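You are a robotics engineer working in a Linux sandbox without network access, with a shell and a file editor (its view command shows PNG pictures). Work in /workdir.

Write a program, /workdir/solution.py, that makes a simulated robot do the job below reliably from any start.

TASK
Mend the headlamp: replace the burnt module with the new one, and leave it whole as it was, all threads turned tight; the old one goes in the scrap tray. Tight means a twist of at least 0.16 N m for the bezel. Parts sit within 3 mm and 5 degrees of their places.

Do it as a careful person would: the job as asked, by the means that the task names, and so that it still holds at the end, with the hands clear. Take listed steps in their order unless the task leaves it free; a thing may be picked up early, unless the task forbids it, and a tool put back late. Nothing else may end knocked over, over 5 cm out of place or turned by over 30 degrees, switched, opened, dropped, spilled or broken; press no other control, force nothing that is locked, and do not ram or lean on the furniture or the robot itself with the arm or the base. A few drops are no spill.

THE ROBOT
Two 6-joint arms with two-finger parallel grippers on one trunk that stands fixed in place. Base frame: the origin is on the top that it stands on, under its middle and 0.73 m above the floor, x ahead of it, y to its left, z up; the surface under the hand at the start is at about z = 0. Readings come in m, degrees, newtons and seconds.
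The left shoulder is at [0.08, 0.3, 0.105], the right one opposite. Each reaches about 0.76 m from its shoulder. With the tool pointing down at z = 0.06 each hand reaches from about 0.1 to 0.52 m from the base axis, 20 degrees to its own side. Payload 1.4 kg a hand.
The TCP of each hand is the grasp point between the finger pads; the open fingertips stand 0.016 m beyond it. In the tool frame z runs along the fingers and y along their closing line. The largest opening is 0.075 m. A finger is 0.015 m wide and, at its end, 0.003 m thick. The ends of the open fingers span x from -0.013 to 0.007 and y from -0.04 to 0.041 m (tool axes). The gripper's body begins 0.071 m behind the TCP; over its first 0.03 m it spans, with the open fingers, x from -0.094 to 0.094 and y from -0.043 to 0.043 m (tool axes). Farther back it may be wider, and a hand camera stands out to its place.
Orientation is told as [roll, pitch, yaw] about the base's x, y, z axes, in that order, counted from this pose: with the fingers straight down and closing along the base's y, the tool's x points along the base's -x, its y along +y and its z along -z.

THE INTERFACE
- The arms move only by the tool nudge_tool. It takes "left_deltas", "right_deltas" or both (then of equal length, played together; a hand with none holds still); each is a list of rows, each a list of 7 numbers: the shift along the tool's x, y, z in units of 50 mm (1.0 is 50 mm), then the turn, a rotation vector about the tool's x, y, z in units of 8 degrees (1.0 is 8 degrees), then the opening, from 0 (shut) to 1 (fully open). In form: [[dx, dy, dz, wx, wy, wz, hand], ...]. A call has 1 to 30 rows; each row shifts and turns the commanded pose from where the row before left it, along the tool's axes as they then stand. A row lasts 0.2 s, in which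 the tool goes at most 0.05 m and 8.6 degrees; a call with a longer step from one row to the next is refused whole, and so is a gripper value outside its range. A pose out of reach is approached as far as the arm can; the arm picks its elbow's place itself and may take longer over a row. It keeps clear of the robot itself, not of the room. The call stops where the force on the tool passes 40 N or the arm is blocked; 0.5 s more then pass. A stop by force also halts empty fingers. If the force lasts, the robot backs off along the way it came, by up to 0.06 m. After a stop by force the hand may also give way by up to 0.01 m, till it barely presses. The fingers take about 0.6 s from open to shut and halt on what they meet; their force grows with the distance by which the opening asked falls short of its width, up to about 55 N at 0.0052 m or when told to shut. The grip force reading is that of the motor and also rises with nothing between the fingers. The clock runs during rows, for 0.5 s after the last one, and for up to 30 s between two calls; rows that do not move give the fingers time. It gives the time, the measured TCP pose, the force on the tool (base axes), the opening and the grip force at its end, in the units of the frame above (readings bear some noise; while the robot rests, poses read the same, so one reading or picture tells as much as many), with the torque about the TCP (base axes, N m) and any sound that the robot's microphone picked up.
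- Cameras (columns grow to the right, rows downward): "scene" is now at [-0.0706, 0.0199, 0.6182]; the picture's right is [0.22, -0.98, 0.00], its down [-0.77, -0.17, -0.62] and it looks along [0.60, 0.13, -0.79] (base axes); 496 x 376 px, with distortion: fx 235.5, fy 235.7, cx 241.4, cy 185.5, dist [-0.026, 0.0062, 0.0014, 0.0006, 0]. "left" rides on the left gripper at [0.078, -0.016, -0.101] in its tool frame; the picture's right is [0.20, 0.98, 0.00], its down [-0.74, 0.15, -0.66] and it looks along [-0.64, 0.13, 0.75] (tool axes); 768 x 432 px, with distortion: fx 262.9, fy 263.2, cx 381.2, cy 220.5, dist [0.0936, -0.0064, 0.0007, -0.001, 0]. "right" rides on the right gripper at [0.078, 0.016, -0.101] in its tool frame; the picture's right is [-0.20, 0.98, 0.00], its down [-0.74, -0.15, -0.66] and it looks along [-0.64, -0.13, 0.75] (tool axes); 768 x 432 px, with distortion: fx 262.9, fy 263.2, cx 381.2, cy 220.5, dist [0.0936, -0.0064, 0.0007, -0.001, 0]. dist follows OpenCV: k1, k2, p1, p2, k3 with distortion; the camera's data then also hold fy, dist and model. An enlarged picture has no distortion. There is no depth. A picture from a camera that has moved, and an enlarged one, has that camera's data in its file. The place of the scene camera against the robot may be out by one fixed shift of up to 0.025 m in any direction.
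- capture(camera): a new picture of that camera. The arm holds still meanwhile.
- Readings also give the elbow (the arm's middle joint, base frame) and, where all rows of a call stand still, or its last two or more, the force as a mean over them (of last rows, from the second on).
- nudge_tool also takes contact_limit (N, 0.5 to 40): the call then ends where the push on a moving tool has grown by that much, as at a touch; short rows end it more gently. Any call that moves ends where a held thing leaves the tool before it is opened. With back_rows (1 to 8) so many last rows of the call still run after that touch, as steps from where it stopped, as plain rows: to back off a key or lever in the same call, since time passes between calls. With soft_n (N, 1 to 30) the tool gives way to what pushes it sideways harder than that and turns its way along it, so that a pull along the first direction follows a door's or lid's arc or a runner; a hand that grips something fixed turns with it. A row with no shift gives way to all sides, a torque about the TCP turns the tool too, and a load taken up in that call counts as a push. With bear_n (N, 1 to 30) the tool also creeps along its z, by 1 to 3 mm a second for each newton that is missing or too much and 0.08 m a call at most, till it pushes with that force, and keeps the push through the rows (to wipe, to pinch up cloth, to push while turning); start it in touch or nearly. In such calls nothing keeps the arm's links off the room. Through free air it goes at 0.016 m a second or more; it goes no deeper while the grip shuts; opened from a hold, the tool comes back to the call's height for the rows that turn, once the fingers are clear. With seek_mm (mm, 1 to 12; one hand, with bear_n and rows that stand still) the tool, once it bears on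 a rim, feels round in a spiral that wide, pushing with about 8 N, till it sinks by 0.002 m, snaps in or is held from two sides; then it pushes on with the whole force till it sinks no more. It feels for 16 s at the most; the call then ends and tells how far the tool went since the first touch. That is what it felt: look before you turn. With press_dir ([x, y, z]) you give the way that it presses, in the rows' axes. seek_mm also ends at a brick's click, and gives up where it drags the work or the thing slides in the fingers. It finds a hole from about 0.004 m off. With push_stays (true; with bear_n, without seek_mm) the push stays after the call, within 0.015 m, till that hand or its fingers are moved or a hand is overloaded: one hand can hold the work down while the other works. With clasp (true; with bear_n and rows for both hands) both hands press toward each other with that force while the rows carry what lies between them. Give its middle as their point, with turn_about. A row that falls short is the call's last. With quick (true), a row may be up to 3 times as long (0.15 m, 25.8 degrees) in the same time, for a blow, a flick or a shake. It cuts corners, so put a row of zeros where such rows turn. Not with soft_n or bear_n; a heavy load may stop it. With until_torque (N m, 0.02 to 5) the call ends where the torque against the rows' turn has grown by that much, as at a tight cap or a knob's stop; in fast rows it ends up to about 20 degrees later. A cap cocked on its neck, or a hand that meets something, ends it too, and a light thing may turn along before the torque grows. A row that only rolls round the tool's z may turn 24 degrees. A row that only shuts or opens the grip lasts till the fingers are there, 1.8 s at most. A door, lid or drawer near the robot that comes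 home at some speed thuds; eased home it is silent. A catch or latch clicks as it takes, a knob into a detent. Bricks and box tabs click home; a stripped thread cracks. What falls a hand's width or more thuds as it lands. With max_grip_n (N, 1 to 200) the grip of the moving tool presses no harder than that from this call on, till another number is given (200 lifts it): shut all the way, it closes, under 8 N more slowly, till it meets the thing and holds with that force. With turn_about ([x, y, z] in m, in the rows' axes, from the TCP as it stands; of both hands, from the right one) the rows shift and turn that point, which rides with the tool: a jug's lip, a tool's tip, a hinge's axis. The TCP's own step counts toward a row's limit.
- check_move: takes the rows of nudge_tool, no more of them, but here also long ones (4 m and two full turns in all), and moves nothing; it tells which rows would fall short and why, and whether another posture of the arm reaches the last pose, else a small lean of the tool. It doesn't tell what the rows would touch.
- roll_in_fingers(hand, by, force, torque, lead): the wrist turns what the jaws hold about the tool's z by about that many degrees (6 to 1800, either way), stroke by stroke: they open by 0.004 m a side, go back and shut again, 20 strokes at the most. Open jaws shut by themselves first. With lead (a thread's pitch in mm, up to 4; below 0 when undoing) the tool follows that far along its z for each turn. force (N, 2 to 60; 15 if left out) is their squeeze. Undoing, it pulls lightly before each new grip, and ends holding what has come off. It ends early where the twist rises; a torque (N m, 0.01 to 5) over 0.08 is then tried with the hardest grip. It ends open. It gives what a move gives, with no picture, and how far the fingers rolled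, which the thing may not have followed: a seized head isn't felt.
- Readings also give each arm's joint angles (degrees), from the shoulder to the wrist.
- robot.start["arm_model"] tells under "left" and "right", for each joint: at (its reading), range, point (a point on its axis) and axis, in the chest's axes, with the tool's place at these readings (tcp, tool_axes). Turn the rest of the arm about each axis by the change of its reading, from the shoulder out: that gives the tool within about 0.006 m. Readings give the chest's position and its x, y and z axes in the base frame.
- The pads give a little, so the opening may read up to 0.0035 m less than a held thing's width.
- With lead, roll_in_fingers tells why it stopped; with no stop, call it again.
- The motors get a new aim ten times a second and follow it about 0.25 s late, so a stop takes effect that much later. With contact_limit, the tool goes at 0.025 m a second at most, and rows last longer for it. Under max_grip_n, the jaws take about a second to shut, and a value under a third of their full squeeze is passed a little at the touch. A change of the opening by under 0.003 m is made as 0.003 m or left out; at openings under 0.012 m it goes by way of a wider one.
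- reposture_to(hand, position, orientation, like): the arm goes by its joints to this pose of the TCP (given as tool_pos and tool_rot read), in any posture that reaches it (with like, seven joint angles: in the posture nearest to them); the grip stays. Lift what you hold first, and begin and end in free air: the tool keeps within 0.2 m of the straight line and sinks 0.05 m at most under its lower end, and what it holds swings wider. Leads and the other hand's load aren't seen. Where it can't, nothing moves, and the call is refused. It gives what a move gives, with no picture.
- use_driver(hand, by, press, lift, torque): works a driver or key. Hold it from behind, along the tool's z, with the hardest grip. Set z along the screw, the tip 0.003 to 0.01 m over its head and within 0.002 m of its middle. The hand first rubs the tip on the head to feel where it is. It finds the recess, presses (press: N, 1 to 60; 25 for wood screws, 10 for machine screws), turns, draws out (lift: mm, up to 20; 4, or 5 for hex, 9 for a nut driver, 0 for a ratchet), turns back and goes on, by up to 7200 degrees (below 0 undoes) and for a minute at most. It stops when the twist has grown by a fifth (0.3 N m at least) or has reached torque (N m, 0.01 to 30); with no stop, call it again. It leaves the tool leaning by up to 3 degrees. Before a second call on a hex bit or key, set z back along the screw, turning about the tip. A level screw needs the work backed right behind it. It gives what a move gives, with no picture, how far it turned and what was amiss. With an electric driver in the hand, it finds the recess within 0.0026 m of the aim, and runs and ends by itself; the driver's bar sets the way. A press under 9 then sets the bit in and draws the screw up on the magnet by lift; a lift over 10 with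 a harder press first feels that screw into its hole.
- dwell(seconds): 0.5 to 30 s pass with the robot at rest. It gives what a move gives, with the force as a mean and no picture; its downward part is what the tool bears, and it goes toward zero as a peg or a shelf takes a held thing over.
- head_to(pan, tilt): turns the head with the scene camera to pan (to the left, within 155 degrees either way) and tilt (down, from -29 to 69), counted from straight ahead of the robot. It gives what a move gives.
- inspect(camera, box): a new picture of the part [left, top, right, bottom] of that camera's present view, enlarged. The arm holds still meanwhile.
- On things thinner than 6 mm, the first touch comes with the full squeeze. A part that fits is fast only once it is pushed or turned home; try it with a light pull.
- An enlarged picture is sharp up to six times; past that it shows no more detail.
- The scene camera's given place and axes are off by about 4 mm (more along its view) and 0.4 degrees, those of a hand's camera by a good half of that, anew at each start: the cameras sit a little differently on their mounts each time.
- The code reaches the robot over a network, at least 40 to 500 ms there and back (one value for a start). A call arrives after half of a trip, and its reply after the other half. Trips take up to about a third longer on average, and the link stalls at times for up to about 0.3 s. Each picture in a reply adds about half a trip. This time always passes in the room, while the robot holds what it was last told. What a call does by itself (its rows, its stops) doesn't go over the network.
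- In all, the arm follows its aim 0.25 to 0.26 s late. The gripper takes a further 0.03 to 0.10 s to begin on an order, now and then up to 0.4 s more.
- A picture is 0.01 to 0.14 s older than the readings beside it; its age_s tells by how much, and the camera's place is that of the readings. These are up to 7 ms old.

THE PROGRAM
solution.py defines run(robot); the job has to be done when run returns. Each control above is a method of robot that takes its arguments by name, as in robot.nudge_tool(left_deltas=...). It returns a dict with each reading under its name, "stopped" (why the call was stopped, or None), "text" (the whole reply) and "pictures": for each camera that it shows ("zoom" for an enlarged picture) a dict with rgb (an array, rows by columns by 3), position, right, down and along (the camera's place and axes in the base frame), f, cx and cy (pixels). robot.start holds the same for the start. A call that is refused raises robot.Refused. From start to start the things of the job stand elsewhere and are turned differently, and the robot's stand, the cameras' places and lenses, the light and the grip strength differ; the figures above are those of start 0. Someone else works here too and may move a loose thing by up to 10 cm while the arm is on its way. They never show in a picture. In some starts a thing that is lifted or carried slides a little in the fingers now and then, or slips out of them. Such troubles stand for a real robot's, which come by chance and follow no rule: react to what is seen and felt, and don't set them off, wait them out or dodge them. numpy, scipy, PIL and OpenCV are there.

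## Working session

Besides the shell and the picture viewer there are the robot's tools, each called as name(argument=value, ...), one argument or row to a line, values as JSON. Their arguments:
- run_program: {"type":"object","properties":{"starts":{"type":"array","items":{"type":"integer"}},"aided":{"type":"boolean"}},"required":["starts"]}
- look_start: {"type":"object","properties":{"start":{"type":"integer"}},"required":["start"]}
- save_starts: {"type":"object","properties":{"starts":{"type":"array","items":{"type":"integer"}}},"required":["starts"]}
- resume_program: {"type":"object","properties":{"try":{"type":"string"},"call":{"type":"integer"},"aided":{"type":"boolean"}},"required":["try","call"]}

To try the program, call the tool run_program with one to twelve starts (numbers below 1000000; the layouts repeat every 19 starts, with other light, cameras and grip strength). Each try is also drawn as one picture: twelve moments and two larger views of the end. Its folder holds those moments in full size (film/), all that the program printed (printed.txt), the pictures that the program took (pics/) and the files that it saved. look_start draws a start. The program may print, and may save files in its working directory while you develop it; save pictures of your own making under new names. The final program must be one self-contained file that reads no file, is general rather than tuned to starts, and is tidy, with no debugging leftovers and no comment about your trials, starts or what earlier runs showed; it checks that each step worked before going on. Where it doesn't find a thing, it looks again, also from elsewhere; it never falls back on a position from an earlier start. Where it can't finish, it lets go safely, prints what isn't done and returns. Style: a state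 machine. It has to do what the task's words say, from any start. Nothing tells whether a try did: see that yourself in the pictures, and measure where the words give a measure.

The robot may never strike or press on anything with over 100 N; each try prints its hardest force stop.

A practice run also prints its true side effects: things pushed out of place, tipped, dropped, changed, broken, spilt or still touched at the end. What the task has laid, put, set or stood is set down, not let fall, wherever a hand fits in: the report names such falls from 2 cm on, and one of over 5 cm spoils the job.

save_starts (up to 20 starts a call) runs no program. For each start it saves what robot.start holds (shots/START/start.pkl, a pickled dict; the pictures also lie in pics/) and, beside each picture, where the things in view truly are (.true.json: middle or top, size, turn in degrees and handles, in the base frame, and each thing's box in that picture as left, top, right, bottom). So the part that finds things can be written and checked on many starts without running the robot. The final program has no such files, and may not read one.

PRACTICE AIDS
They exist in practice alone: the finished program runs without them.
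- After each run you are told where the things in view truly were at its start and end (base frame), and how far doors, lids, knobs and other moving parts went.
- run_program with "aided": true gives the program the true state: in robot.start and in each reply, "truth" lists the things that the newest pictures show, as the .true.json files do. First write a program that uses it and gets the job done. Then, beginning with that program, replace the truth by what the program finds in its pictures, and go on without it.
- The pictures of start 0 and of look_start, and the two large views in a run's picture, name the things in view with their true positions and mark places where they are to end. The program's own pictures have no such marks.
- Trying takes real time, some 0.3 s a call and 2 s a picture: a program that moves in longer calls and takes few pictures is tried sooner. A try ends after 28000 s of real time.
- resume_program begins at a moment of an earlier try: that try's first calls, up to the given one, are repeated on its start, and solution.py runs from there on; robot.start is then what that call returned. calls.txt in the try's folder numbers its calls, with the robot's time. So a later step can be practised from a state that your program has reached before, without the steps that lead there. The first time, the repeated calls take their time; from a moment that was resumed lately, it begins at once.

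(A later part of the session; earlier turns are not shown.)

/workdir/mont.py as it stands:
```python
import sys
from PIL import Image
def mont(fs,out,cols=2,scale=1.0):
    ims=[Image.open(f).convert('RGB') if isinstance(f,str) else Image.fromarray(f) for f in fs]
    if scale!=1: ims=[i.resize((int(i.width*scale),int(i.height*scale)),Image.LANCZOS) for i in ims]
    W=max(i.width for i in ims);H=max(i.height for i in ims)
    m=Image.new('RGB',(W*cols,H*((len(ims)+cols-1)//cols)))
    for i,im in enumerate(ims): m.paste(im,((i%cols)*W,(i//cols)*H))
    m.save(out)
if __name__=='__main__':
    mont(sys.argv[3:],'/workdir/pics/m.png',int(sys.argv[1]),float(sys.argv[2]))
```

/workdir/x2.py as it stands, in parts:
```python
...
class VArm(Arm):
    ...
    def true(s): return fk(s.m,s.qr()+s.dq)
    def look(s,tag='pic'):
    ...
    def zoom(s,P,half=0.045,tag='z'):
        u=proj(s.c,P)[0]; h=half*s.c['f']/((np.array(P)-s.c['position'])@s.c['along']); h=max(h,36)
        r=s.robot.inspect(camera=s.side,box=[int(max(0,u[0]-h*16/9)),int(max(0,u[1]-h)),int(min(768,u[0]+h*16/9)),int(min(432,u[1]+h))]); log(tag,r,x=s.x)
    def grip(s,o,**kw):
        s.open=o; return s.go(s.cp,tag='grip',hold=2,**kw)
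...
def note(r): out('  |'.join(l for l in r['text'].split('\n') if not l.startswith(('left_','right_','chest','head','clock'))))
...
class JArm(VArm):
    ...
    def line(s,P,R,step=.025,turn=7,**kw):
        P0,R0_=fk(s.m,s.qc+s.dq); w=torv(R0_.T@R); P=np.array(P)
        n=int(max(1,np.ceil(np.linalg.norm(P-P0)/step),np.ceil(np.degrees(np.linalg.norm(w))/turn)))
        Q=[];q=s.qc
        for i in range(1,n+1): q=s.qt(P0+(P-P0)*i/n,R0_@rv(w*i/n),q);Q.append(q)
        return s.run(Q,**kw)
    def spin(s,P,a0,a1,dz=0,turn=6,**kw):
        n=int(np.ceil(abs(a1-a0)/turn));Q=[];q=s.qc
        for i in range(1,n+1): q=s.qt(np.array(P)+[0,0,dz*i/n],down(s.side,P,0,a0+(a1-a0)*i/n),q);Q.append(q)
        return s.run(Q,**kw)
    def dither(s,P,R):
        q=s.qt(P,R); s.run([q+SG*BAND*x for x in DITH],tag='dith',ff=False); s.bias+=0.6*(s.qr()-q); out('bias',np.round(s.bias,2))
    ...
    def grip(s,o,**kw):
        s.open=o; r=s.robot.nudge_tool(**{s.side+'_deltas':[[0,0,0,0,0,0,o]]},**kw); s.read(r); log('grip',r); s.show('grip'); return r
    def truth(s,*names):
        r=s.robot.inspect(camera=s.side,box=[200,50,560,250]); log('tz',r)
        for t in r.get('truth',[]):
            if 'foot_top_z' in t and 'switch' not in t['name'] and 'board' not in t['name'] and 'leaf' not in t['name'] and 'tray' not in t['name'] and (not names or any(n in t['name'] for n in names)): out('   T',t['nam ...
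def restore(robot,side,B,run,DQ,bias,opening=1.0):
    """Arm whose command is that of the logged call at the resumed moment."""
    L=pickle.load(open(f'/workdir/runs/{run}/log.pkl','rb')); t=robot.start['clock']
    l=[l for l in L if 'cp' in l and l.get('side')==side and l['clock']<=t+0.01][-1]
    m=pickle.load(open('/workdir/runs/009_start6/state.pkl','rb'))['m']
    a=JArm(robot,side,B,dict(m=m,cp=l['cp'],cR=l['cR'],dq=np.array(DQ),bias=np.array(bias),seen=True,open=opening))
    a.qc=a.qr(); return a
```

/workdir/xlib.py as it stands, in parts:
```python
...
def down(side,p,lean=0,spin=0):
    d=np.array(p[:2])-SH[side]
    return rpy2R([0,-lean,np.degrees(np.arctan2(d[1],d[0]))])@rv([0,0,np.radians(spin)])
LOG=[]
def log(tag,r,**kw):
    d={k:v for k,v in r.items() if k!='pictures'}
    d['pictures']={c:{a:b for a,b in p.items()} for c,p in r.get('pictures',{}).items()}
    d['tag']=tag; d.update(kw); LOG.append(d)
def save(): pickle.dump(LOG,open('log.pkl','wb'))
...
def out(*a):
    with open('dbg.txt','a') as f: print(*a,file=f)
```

View /workdir/pics/m.png

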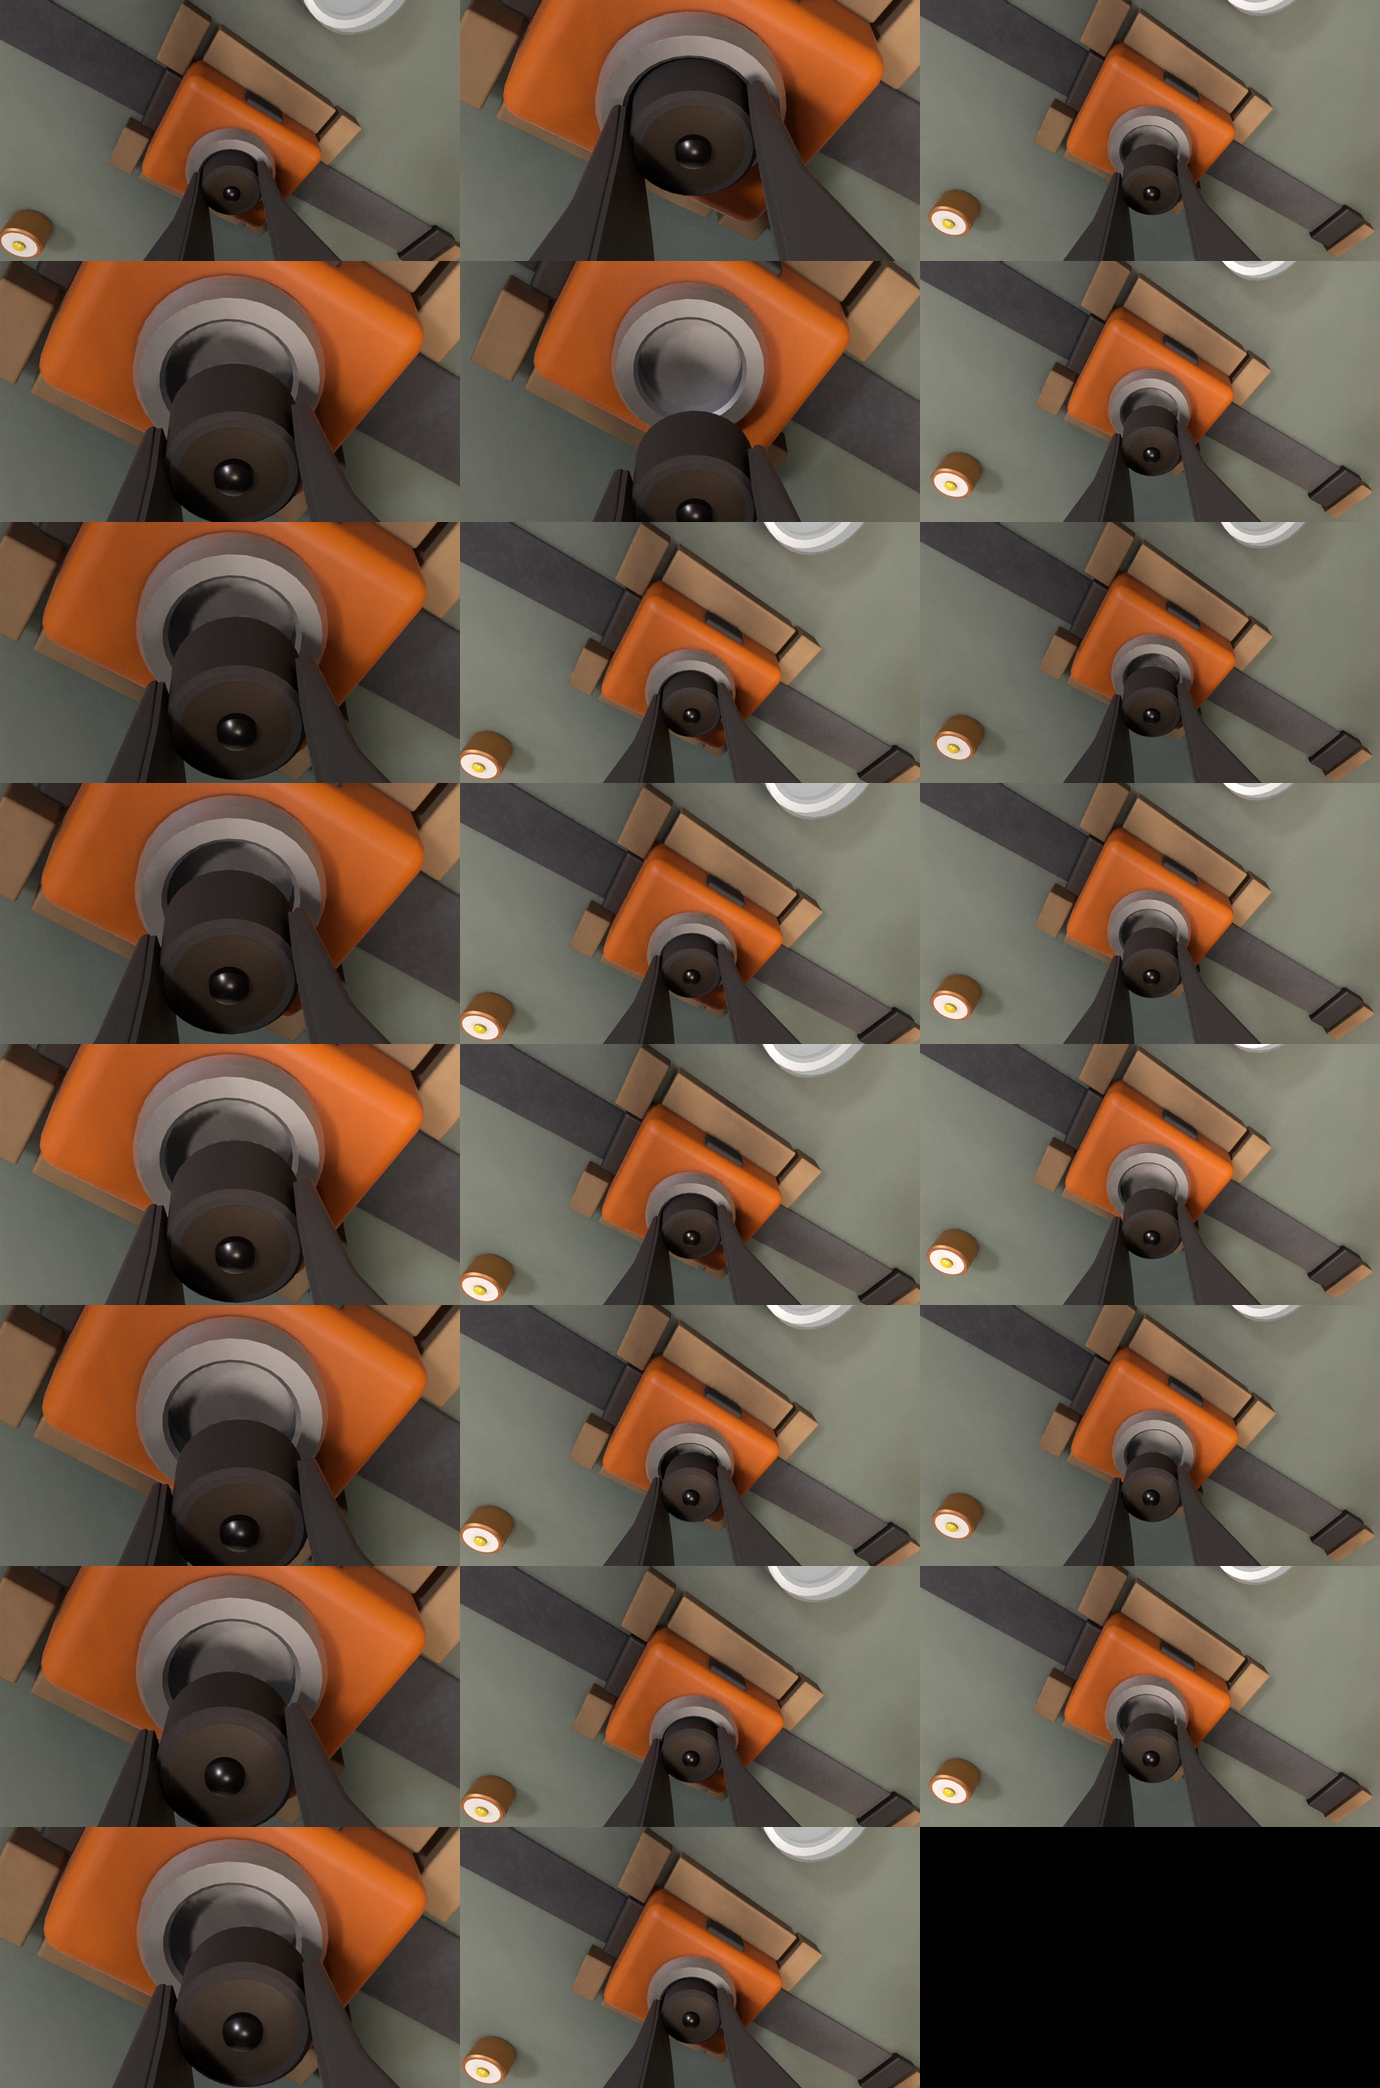

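```bash
cd /workdir
grep -n "225.9\|228.2" runs/014_start6/calls.txt; grep -n "^bias" runs/014_start6/dbg.txt | head -2; cat runs/009_start6/solution.py runs/008_start6/solution.py
cat >> x2.py <<'EOF'
def where(a,name):
    r=a.robot.inspect(camera=a.side,box=[150,0,620,264]); log('tz',r)
    for t in r.get('truth',[]):
        if t['name']==name and 'centre' in t:
            out('   W',t['name'],t['centre'],t['yaw'],t['tilt'],t.get('foot_top_z')); return np.array(t['centre'])
EOF
```

```text
146:146 225.9 s nudge_tool
148:148 228.2 s nudge_tool
15:bias [ 0.39  0.29 -0.37  0.31  0.11 -0.15]
25:bias [ 0.37  0.24 -0.32  0.36  0.11 -0.27]
import sys,os
sys.path.insert(0,'/workdir')
from x2 import *
def run(robot):
    L=np.array([.32,-.05,0]); side='right'
    a=JArm(robot,side,[.365,-.05,.012],pickle.load(open('/workdir/runs/008_start6/state6.pkl','rb')))
    a.dq=np.array([.35,.6,-.9,1.0,2.1,-.9])
    G=L+[0,0,.075]; R=down(side,L,0,90)
    a.dither(G,R)
    a.grip(0,max_grip_n=20); a.truth()
    for z in (.01,.02,.03,.04,.05):
        a.line(G+[0,0,z],R,step=.004); a.truth('bezel','body','lens','refl')
    scene(robot,L+[0,0,.08])
    B=np.array([.25,-.17,0]); R2=down(side,B,0,60)
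    a.line(B+[0,0,.125],R2); a.line(B+[0,0,.055],R2)
    a.line(B+[0,0,.036],R2,step=.003); a.truth()
    a.grip(1); a.line(B+[0,0,.13],R2); a.truth()
    scene(robot,L+[0,0,.06],0.02)
    p=L+[-.02,-.02,.125]
    a.line(p,down(side,L,0,0)); a.look(); a.zoom(L+[0,0,.068],.03)
    p=L+[-.05,-.05,.07]
    a.line(p+[0,0,.05],down(side,L,0,0));a.line(p,down(side,L,25,0)); a.look(); a.zoom(L+[0,0,.068],.03)
    a.truth()
    pickle.dump(a.state(),open(f'state.pkl','wb'))
    save()
import sys,os
sys.path.insert(0,'/workdir')
from x2 import *
def run(robot):
    T={t['name']:t for t in robot.start['truth'] if 'centre' in t}
    L=np.array(T['bezel']['centre']); L[2]=0
    side='right'
    a=JArm(robot,side,T['headlamp board']['centre'])
    p=L+[0,0,.15]; a.line(a.p+[-0.03,0,0.03],down(side,a.p,8)); a.line(p,down(side,p,10)); a.look()
    R=down(side,L)
    a.line(L+[0,0,.12],R); a.look(); a.dither(L+[0,0,.12],R); a.look()
    G=L+[0,0,.075]
    a.line(G,R,step=.01); a.look(); a.dither(G,R); a.look()
    a.spin(G,0,90,turn=7)
    for i in range(7):
        a.dither(G,down(side,L,0,90)); a.look()
        a.grip(0,max_grip_n=30)
        a.spin(G,90,-90,dz=0.0005,tag='undo'); note(a.r)
        a.truth('bezel','body')
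        a.grip(1)
        a.look()
        a.spin(G,-90,90,turn=7)
        pickle.dump(a.state(),open(f'state{i}.pkl','wb'))
    save()
```

```bash
cd /workdir && cat > solution.py <<'EOF'
import sys,os
sys.path.insert(0,'/workdir')
from x2 import *
def run(robot):
    L=np.array([.32,-.05,0]); side='right'
    DQ=np.array([.35,.6,-.9,1.0,2.1,-.9])
    a=restore(robot,side,[.365,-.05,.012],'014_start6',DQ,[0.39,0.29,-0.37,0.31,0.11,-0.15],0)
    R=down(side,L,0,0)
    def pic(P,h=.025):
        a.look(); a.dq=DQ; a.zoom(P,h)
    a.grip(.55); a.line(L+[0,0,.112],R); a.grip(1); ax=where(a,'burnt module'); ax[2]=0
    B=np.array([.24,-.052,0]); R2=down(side,B,0,0)
    a.line(B+[0,0,.11],R2); a.line(B+[0,0,.06],R2); pic(B+[0,0,.03],.035); a.line(B+[0,0,.033],R2,step=.006); a.dither(B+[0,0,.033],R2)
    a.grip(0,max_grip_n=15); a.line(B+[0,0,.10],R2); 
    H=L+[0,0,.100]; a.line(H,R); a.dither(H,R); pic(L+[0,0,.07],.035)
    c=where(a,'reflector'); 
    if c is None: c=where(a,'lens')-[0,0,.013]
    G=H+(ax+[0,0,.0665]-c); out('G',G)
    for d in ([0,0,0],[.002,0,0],[0,.003,0],[-.003,0,0],[0,-.004,0],[.004,0,0],[0,0,0]):
        d=R@np.array(d); d[2]=0
        out('--- offset',d*1000)
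        a.line(G+d+[0,0,.016],R); a.dither(G+d+[0,0,.016],R); a.truth('refl','lens'); pic(L+[0,0,.07],.035)
        a.line(G+d-[0,0,.002],R,step=.002); a.truth('refl','lens','body')
        if not d.any() and len(LOG)>40: break
        a.line(G+d+[0,0,.016],R,step=.003)
    a.grip(.7); a.line(L+[0,0,.12],R); a.grip(1); a.truth('refl','lens'); pic(L+[0,0,.07],.035)
    save()
    B=np.array([.25,-.169,0]); R2=down(side,B,0,0)
    a.line(B+[0,0,.12],R2); a.line(B+[0,0,.085],R2);  pic(B+[0,0,.05],.04); a.line(B+[0,0,.045],R2,step=.006); a.dither(B+[0,0,.045],R2); pic(B+[0,0,.05],.04)
    a.grip(0,max_grip_n=25); a.line(B+[0,0,.13],R2); where(a,'bezel'); pic(B+[0,0,.13],.05)
    R=down(side,L,0,-45)
    H=L+[0,0,.13]; a.line(H,R); a.dither(H,R); pic(L+[0,0,.09],.05); a.truth()
    save()
EOF
```

```text
(no output)
```

resume_program(
  try="014_start6",
  call=146,
  aided=true,
)

```text
start 6: the program ran to its end; ended at 329 s after 96 calls; force stops 0; side effects: lamp bezel is still touched; picture: runs/015_start6/film.png
truly, at the start (base frame, m): new module middle [0.434, -0.12, 0.023], turned -35.0 degrees; lens middle [0.32, -0.05, 0.08], turned -90.0 degrees; bezel middle [0.32, -0.05, 0.067], turned -90.0 degrees; scrap tray top [0.415, 0.135, 0.016], turned -90.0 degrees; scrap tray middle [0.415, 0.135, 0.022], turned -90.0 degrees; headlamp board middle [0.365, -0.05, 0.012], turned -90.0 degrees; headlamp body middle [0.319, -0.05, 0.031], turned -90.0 degrees; headlamp leaflet middle [0.633, -0.05, 0.133], turned -90.0 degrees
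truly, at the end (base frame, m): new module middle [0.434, -0.12, 0.023], turned -35.0 degrees; reflector middle [0.32, -0.05, 0.067], turned -91.0 degrees; lens middle [0.32, -0.05, 0.08], turned -89.0 degrees; bezel middle [0.319, -0.048, 0.117], turned 149.0 degrees; scrap tray top [0.415, 0.135, 0.016], turned -90.0 degrees; headlamp body middle [0.319, -0.05, 0.031], turned -89.0 degrees; headlamp board middle [0.365, -0.05, 0.012], turned -90.0 degrees; scrap tray middle [0.415, 0.135, 0.022], turned -90.0 degrees; headlamp leaflet middle [0.633, -0.05, 0.133], turned -90.0 degrees
```

```bash
cd /workdir && grep -v '^look\|^bias' runs/015_start6/dbg.txt | cut -c1-170 | sed 's/ q=\[[^]]*\]//; s/stop=None//'; python3 - <<'EOF'
import pickle
from mont import mont
L=pickle.load(open('runs/015_start6/log.pkl','rb'))
mont([l['pictures']['zoom']['rgb'] for l in L if l['tag']=='z'],'pics/m.png',3,.6)
EOF
```

```text
grip t=227.0  true=[319.6 -50.6  69.3] [-0.  -0.1 43.7] F=[-0.2 -0.4  0.2] T=[0.02 0.01 0.02] w=0.041 g=0.0
run t=228.0  true=[320.4 -49.8 113.9] [ 0.1 -0.4 43.9] F=[-1.9 -2.6 -0.8] T=[-0.01 -0.02 -0.01] w=0.041 g=0.0
grip t=229.0  true=[320.2 -49.9 113.6] [-0.  -0.3 44. ] F=[-1.6 -2.5 -1. ] T=[ 0.02 -0.03 -0.02] w=0.075 g=0.2
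   W burnt module [0.32, -0.049, 0.054] -89.0 0 [0.043, 0.064]
run t=230.6  true=[240.1 -53.  109.8] [ 0.1 -0.2 53.7] F=[2.  2.3 1.7] T=[-0.03  0.05  0.03] w=0.075 g=0.1
run t=231.6  true=[239.  -53.3  61.6] [ 0.1 -0.3 53.8] F=[-0.9 -1.5 -0.2] T=[-0.03  0.02 -0.01] w=0.075 g=0.0
run t=233.5  true=[239.6 -52.8  34.7] [ 0.1 -0.1 53.7] F=[-0.2 -0.2  2.3] T=[ 0.   -0.08  0.02] w=0.075 g=0.2
dith t=236.3  true=[239.6 -53.1  34.7] [-0.  -0.  53.8] F=[-0.6 -0.5  0.3] T=[ 0.01  0.01 -0.02] w=0.075 g=0.1
grip t=239.9  true=[239.9 -53.1  34.7] [-0.  -0.1 53.8] F=[ 0.1  0.  -0.3] T=[-0.03 -0.02 -0.07] w=0.0338 g=14.5
run t=241.2  true=[240.7 -53.1 100. ] [-0.  -0.1 53.8] F=[ 0.1  0.2 -1.7] T=[ 0.07 -0.03 -0.05] w=0.0337 g=15.2
run t=242.7  true=[320.9 -49.4  99.1] [-0.1 -0.2 43.9] F=[-2.5 -2.  -1.9] T=[ 0.01 -0.02  0.02] w=0.0337 g=15.0
dith t=245.5  true=[320.4 -49.7  99. ] [-0.   0.1 44. ] F=[-1.9 -1.9 -0.7] T=[ 0.01 -0.03 -0.01] w=0.0337 g=15.4
   W reflector [0.321, -0.048, 0.088] -90.0 0 [0.077, 0.1]
G [ 0.319  -0.051   0.0785]
--- offset [0. 0. 0.]
run t=246.7  true=[318.5 -49.8  93. ] [-0.   0.2 44.1] F=[3.6 3.1 1.4] T=[-0.04  0.05  0.03] w=0.0337 g=15.0
dith t=249.5  true=[320.6 -50.1  93.3] [-0.1 -0.1 43.8] F=[1.2 1.3 0. ] T=[-0.01 -0.03 -0.03] w=0.0337 g=15.6
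   T reflector [0.321, -0.049, 0.083] [0.035, 0.035, 0.023] -90.0 0 [0.071, 0.094]
   T lens [0.321, -0.049, 0.096] [0.035, 0.035, 0.016] -89.0 0 [0.088, 0.104]
run t=252.7  true=[318.5 -51.   76.8] [-0.1 -0.  43.8] F=[1.6 1.3 2.5] T=[-0.01  0.01  0.01] w=0.0337 g=15.1
   T reflector [0.319, -0.05, 0.066] [0.035, 0.035, 0.023] -90.0 0 [0.055, 0.078]
   T lens [0.319, -0.05, 0.08] [0.035, 0.035, 0.016] -89.0 0 [0.072, 0.088]
   T headlamp body [0.319, -0.05, 0.031] [0.304, 0.054, 0.038] -89.0 0 [0.012, 0.05]
run t=254.9  true=[319.  -51.   93.6] [-0.1 -0.1 43.8] F=[-0.7 -1.  -1.3] T=[ 0.   -0.08  0.01] w=0.0337 g=15.5
--- offset [-1.44166613 -1.38621743  0.        ]
run t=255.7  true=[318.2 -51.7  93.6] [-0.1 -0.  43.8] F=[1.9 1.8 0.7] T=[ 0.   -0.02  0.  ] w=0.0337 g=15.2
dith t=258.5  true=[316.9 -53.4  93.7] [-0.   0.1 43.9] F=[ 0.2 -0.8 -0.4] T=[-0.03  0.03  0.01] w=0.0337 g=15.1
   T reflector [0.317, -0.052, 0.083] [0.035, 0.035, 0.023] -90.0 0 [0.071, 0.094]
   T lens [0.317, -0.052, 0.096] [0.035, 0.035, 0.016] -89.0 0 [0.088, 0.104]
run t=261.6  true=[318.2 -51.2  78.7] [-0.  -0.6 43.9] F=[1.6 2.1 0.4] T=[0.   0.01 0.03] w=0.0337 g=15.2
   T reflector [0.319, -0.05, 0.068] [0.035, 0.035, 0.023] -90.0 1 [0.056, 0.08]
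   T lens [0.319, -0.05, 0.082] [0.035, 0.035, 0.016] -89.0 1 [0.074, 0.09]
   T headlamp body [0.319, -0.05, 0.031] [0.304, 0.054, 0.038] -89.0 0 [0.012, 0.05]
run t=263.8  true=[317.8 -52.   95.3] [-0.  -0.3 43.9] F=[-1.3 -1.3 -1.4] T=[ 0.   -0.05 -0.01] w=0.0337 g=15.3
--- offset [-2.07932615  2.16249919  0.        ]
run t=264.6  true=[317.7 -49.2  95.5] [-0.  -0.1 43.9] F=[-0.9 -2.4 -1.4] T=[ 0.08 -0.03  0.02] w=0.0337 g=15.1
dith t=267.4  true=[316.7 -49.3  93.4] [-0.1  0.  43.7] F=[ 2.2  1.1 -0.2] T=[-0.03  0.01 -0.02] w=0.0337 g=15.2
   T reflector [0.318, -0.049, 0.083] [0.035, 0.035, 0.023] -90.0 0 [0.071, 0.094]
   T lens [0.318, -0.048, 0.096] [0.035, 0.035, 0.016] -89.0 0 [0.088, 0.104]
run t=270.6  true=[318.  -50.4  76.8] [-0.4 -0.  43.7] F=[2.9 2.7 3.9] T=[-0.05  0.06  0.01] w=0.0337 g=15.4
   T reflector [0.318, -0.05, 0.067] [0.035, 0.035, 0.023] -90.0 1 [0.055, 0.078]
   T lens [0.318, -0.05, 0.08] [0.035, 0.035, 0.016] -89.0 1 [0.072, 0.088]
   T headlamp body [0.319, -0.05, 0.031] [0.304, 0.054, 0.038] -89.0 0 [0.012, 0.05]
run t=272.8  true=[318.1 -51.4  92.6] [-0.3  0.2 43.6] F=[-1.2 -0.9 -2.3] T=[ 0.02 -0.04 -0.04] w=0.0337 g=15.0
--- offset [2.16249919 2.07932615 0.        ]
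run t=273.6  true=[320.6 -49.3  96.5] [-0.1 -0.3 44.2] F=[-1.2 -0.4 -0.8] T=[ 0.03 -0.03  0.01] w=0.0337 g=15.3
dith t=276.4  true=[319.7 -49.7  95.2] [ 0.1  0.1 44.1] F=[-1.9 -0.9 -1.5] T=[ 0.   -0.03  0.01] w=0.0337 g=14.6
   T reflector [0.32, -0.048, 0.085] [0.035, 0.035, 0.023] -90.0 0 [0.073, 0.096]
   T lens [0.32, -0.048, 0.098] [0.035, 0.035, 0.016] -88.0 0 [0.09, 0.106]
run t=279.6  true=[321.3 -49.   82.5] [-0.  -0.7 44.1] F=[2.9 2.4 6.2] T=[-0.03  0.09  0.04] w=0.0337 g=14.6
   T reflector [0.321, -0.048, 0.072] [0.035, 0.035, 0.023] -90.0 0 [0.061, 0.084]
   T lens [0.321, -0.048, 0.086] [0.035, 0.035, 0.016] -89.0 0 [0.078, 0.094]
   T headlamp body [0.319, -0.05, 0.031] [0.304, 0.054, 0.038] -89.0 0 [0.012, 0.05]
run t=281.8  true=[321.  -49.7  97.5] [-0.  -0.4 44. ] F=[-3.7 -3.3 -1.4] T=[ 0.03  0.   -0.01] w=0.0337 g=14.3
--- offset [ 2.77243487 -2.88333226  0.        ]
run t=282.7  true=[322.3 -54.5  94.5] [-0.   0.1 43.9] F=[3.2 4.2 1.7] T=[-0.02  0.02 -0.04] w=0.0337 g=14.7
dith t=285.6  true=[322.2 -54.   94.3] [ 0.1 -0.  44. ] F=[0.  0.8 0. ] T=[ 0.01  0.   -0.01] w=0.0337 g=14.9
   T reflector [0.323, -0.052, 0.084] [0.035, 0.035, 0.023] -90.0 1 [0.072, 0.095]
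   T lens [0.323, -0.052, 0.097] [0.035, 0.035, 0.016] -89.0 1 [0.089, 0.105]
run t=288.8  true=[321.4 -53.8  82.4] [ 0.1 -0.2 43.9] F=[2.4 2.5 6.2] T=[0.03 0.   0.03] w=0.0337 g=15.0
   T reflector [0.321, -0.053, 0.072] [0.035, 0.035, 0.023] -90.0 1 [0.061, 0.084]
   T lens [0.321, -0.053, 0.086] [0.035, 0.035, 0.016] -89.0 1 [0.078, 0.094]
   T headlamp body [0.319, -0.05, 0.031] [0.304, 0.054, 0.038] -89.0 0 [0.012, 0.05]
run t=290.8  true=[321.2 -53.9  94.7] [-0.  -0.2 44.1] F=[-1.4 -1.5 -1.4] T=[-0.01 -0.03  0.01] w=0.0337 g=15.1
--- offset [-2.88333226 -2.77243487  0.        ]
run t=291.6  true=[317.1 -55.   93.4] [ 0.1 -0.2 43.7] F=[2.7 2.1 0. ] T=[0.02 0.   0.03] w=0.0337 g=15.1
dith t=294.4  true=[316.3 -55.8  94.5] [ 0.1  0.2 43.8] F=[-1.4 -1.9 -1.5] T=[ 0.01 -0.01  0.  ] w=0.0337 g=15.0
   T reflector [0.316, -0.054, 0.084] [0.035, 0.035, 0.023] -90.0 1 [0.072, 0.096]
   T lens [0.317, -0.053, 0.098] [0.035, 0.035, 0.016] -89.0 1 [0.089, 0.106]
run t=297.6  true=[316.1 -53.7  82. ] [ 0.2 -0.4 44. ] F=[1.1 0.3 6. ] T=[0.02 0.   0.01] w=0.0337 g=15.1
   T reflector [0.316, -0.054, 0.072] [0.035, 0.035, 0.023] -91.0 1 [0.06, 0.084]
   T lens [0.317, -0.054, 0.086] [0.035, 0.035, 0.016] -89.0 1 [0.077, 0.094]
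   T headlamp body [0.319, -0.05, 0.031] [0.304, 0.054, 0.038] -89.0 0 [0.012, 0.05]
run t=299.6  true=[315.8 -54.2  94.3] [ 0.1 -0.3 44. ] F=[-1.8 -2.4 -1.4] T=[ 0.02 -0.01  0.03] w=0.0337 g=15.1
--- offset [0. 0. 0.]
run t=300.4  true=[319.4 -51.6  95.3] [ 0.2 -0.2 43.9] F=[-2.  -2.9 -1.8] T=[ 0.03  0.   -0.01] w=0.0337 g=14.8
dith t=303.2  true=[319.6 -51.6  93. ] [-0.  -0.  43.8] F=[1.2 0.4 0.4] T=[-0.04 -0.01 -0.04] w=0.0337 g=15.0
   T reflector [0.32, -0.051, 0.082] [0.035, 0.035, 0.023] -91.0 1 [0.071, 0.094]
   T lens [0.32, -0.051, 0.096] [0.035, 0.035, 0.016] -89.0 1 [0.088, 0.104]
run t=306.4  true=[319.2 -50.4  78.1] [-0.  -0.2 43.9] F=[2.5 1.7 0.8] T=[0.   0.06 0.06] w=0.0337 g=15.3
   T reflector [0.32, -0.051, 0.068] [0.035, 0.035, 0.023] -91.0 1 [0.056, 0.08]
   T lens [0.32, -0.051, 0.081] [0.035, 0.035, 0.016] -89.0 1 [0.073, 0.09]
   T headlamp body [0.319, -0.05, 0.031] [0.304, 0.054, 0.038] -89.0 0 [0.012, 0.05]
grip t=307.5  true=[319.7 -50.5  77.4] [-0.  -0.2 43.8] F=[1.4 0.5 1.1] T=[-0.05 -0.01  0.  ] w=0.0527 g=0.0
run t=308.6  true=[319.2 -51.2 123.8] [-0.  -0.3 43.9] F=[-1.7 -2.9 -1.4] T=[ 0.   -0.05  0.02] w=0.0527 g=0.0
grip t=310.0  true=[319.9 -51.3 123.9] [-0.  -0.4 43.8] F=[0.7 0.2 0. ] T=[-0.02 -0.01  0.01] w=0.0746 g=0.1
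   T reflector [0.32, -0.05, 0.067] [0.035, 0.035, 0.023] -91.0 0 [0.055, 0.078]
   T lens [0.32, -0.05, 0.08] [0.035, 0.035, 0.016] -89.0 0 [0.072, 0.088]
run t=312.3  true=[ 253.4 -170.4  123. ] [-0.1 -0.4 34.7] F=[1.7 0.8 1.4] T=[-0.04 -0.01  0.01] w=0.0746 g=0.1
run t=313.3  true=[ 252.2 -169.9   86.3] [-0.1  0.1 34.7] F=[-0.4  0.   1.8] T=[-0.04  0.03 -0.01] w=0.0746 g=0.0
run t=315.8  true=[ 252.  -169.6   46.6] [-0.1  0.2 34.7] F=[0.2 1.3 1.2] T=[-0.01  0.   -0.01] w=0.0746 g=0.1
dith t=318.6  true=[ 251.7 -169.5   46.9] [-0.1 -0.  34.6] F=[ 0.5  0.2 -0.3] T=[ 0.01 -0.03  0.01] w=0.0746 g=0.1
grip t=321.3  true=[ 251.6 -169.5   47. ] [-0.  -0.  34.6] F=[-1.6  0.  -0.4] T=[ 0.01 -0.02  0.01] w=0.0457 g=26.4
run t=322.7  true=[ 251.8 -168.7  130.7] [ 0.1 -0.4 34.8] F=[ 0.6 -1.6 -2. ] T=[ 0.03 -0.03  0.02] w=0.0457 g=26.3
   W bezel [0.252, -0.167, 0.119] 95.0 1 [0.095, 0.144]
run t=325.4  true=[318.7 -49.4 129.3] [ 0.1 -0.  88.7] F=[-2.9 -4.4 -2.6] T=[ 0.02 -0.05 -0.02] w=0.0457 g=26.0
dith t=328.2  true=[318.3 -49.7 128.1] [ 0.3  0.1 88.9] F=[-0.5 -0.9 -1.9] T=[ 0.   -0.01 -0.03] w=0.0457 g=26.3
   T new module [0.434, -0.12, 0.023] [0.024, 0.024, 0.021] -35.0 0 [0.012, 0.033]
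   T reflector [0.32, -0.05, 0.067] [0.035, 0.035, 0.023] -91.0 0 [0.055, 0.078]
   T lens [0.32, -0.05, 0.08] [0.035, 0.035, 0.016] -89.0 0 [0.072, 0.088]
   T bezel [0.319, -0.048, 0.117] [0.047, 0.047, 0.048] 149.0 0 [0.093, 0.141]
   T burnt module [0.32, -0.05, 0.054] [0.024, 0.024, 0.021] -90.0 0 [0.043, 0.064]
   T headlamp body [0.319, -0.05, 0.031] [0.304, 0.054, 0.038] -89.0 0 [0.012, 0.05]
```

View /workdir/pics/m.png

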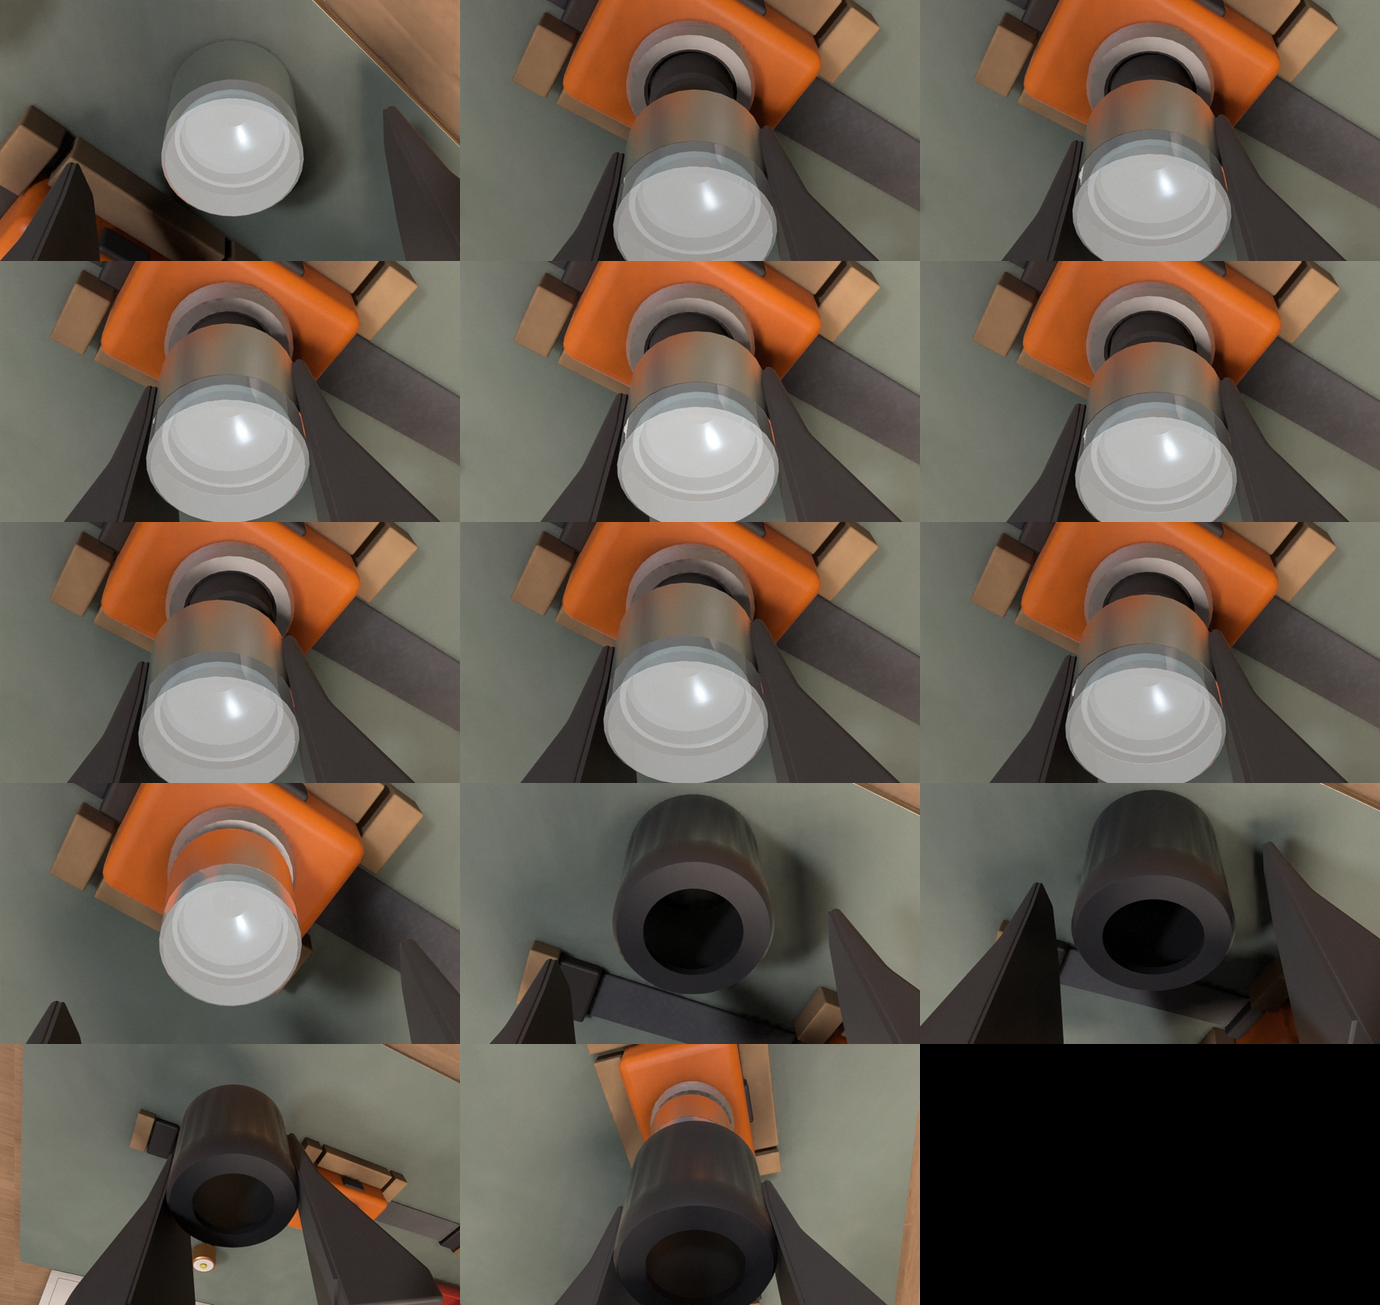

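```bash
cd /workdir
grep -n "328.2" runs/015_start6/calls.txt; grep -n "^bias" runs/015_start6/dbg.txt | tail -1
cat > solution.py <<'EOF'
import sys,os
sys.path.insert(0,'/workdir')
from x2 import *
def run(robot):
    L=np.array([.32,-.05,0]); side='right'
    DQ=np.array([.35,.6,-.9,1.0,2.1,-.9])
    a=restore(robot,side,[.365,-.05,.012],'015_start6',DQ,[0.39,0.29,-0.37,0.31,0.11,-0.15],0)
    R=down(side,L,0,-45)
    def pic(P,h=.025):
        a.look(); a.dq=DQ; a.zoom(P,h)
    H=np.array([.3193,-.0517,.128])
    for d in ([0,0,0],[.002,0,0],[0,.003,0],[-.004,0,0],[0,-.005,0],[0,0,0]):
        d=R@np.array(d); d[2]=0
        out('--- offset',d*1000)
        a.line(H+d,R); a.dither(H+d,R); a.truth('bezel','refl','lens')
        a.line(H+d-[0,0,.012],R,step=.002); a.truth('bezel','refl','lens','body')
        if a.true()[0][2]<.119:
            a.line(H+d-[0,0,.047],R,step=.004); a.truth('bezel','refl','lens','body')
            if not d.any() and len(LOG)>30: break
        a.line(H+d,R,step=.004)
    save()
    G=np.array([.3193,-.0517,.081])
    a.spin(G,-45,-90); a.truth('bezel','body')
    for i in range(3):
        a.spin(G,-90,0,dz=0,tag='do'); a.truth('bezel','body')
        a.spin(G,0,90,dz=-0.0005,tag='do'); note(a.r); a.truth('bezel','body')
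        a.grip(1); a.truth('bezel','body')
        a.spin(G,90,-90,turn=7); a.dither(G,down(side,L,0,-90)); a.grip(0,max_grip_n=25)
    save()
EOF
```

```text
239:239 328.2 s nudge_tool
121:bias [ 0.04 -0.02  0.55 -0.    0.04 -0.71]
```

```bash
cd /workdir && grep  "^bias\|reach" runs/015_start6/dbg.txt; sed -i 's/\[0.39,0.29,-0.37,0.31,0.11,-0.15\]/[0.04,-0.02,0.55,0,0.04,-0.71]/' solution.py
```

```text
bias [ 0.35  0.06 -0.31  0.45  0.12 -0.08]
bias [ 0.36  0.18 -0.35  0.42  0.12 -0.18]
bias [ 0.35  0.36 -0.48  0.29  0.19 -0.17]
bias [ 0.33  0.24 -0.17  0.15  0.2  -0.23]
bias [ 0.34  0.2   0.04  0.01  0.26 -0.15]
bias [ 0.37 -0.    0.26  0.04  0.21 -0.28]
bias [ 0.32  0.03  0.24  0.02  0.15 -0.43]
bias [ 0.16 -0.05  0.38  0.07  0.09 -0.58]
bias [ 0.09 -0.07  0.6  -0.16  0.1  -0.63]
bias [-0.04 -0.02  0.27  0.11  0.16 -0.8 ]
bias [ 0.04 -0.02  0.55 -0.    0.04 -0.71]
```

resume_program(
  try="015_start6",
  call=239,
  aided=true,
)

```text
start 6: the program ran to its end; ended at 457 s after 76 calls; force stops 0; side effects: lamp bezel is still touched; picture: runs/016_start6/film.png
truly, at the start (base frame, m): new module middle [0.434, -0.12, 0.023], turned -35.0 degrees; lens middle [0.32, -0.05, 0.08], turned -90.0 degrees; bezel middle [0.32, -0.05, 0.067], turned -90.0 degrees; scrap tray top [0.415, 0.135, 0.016], turned -90.0 degrees; scrap tray middle [0.415, 0.135, 0.022], turned -90.0 degrees; headlamp board middle [0.365, -0.05, 0.012], turned -90.0 degrees; headlamp body middle [0.319, -0.05, 0.031], turned -90.0 degrees; headlamp leaflet middle [0.633, -0.05, 0.133], turned -90.0 degrees
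truly, at the end (base frame, m): new module middle [0.434, -0.12, 0.023], turned -35.0 degrees; lens middle [0.319, -0.052, 0.08], turned -90.0 degrees; bezel middle [0.32, -0.05, 0.07], turned -19.0 degrees; scrap tray top [0.415, 0.135, 0.016], turned -90.0 degrees; headlamp body middle [0.319, -0.05, 0.031], turned -90.0 degrees; headlamp board middle [0.365, -0.05, 0.012], turned -90.0 degrees; scrap tray middle [0.415, 0.135, 0.022], turned -90.0 degrees; headlamp leaflet middle [0.633, -0.05, 0.133], turned -90.0 degrees
```

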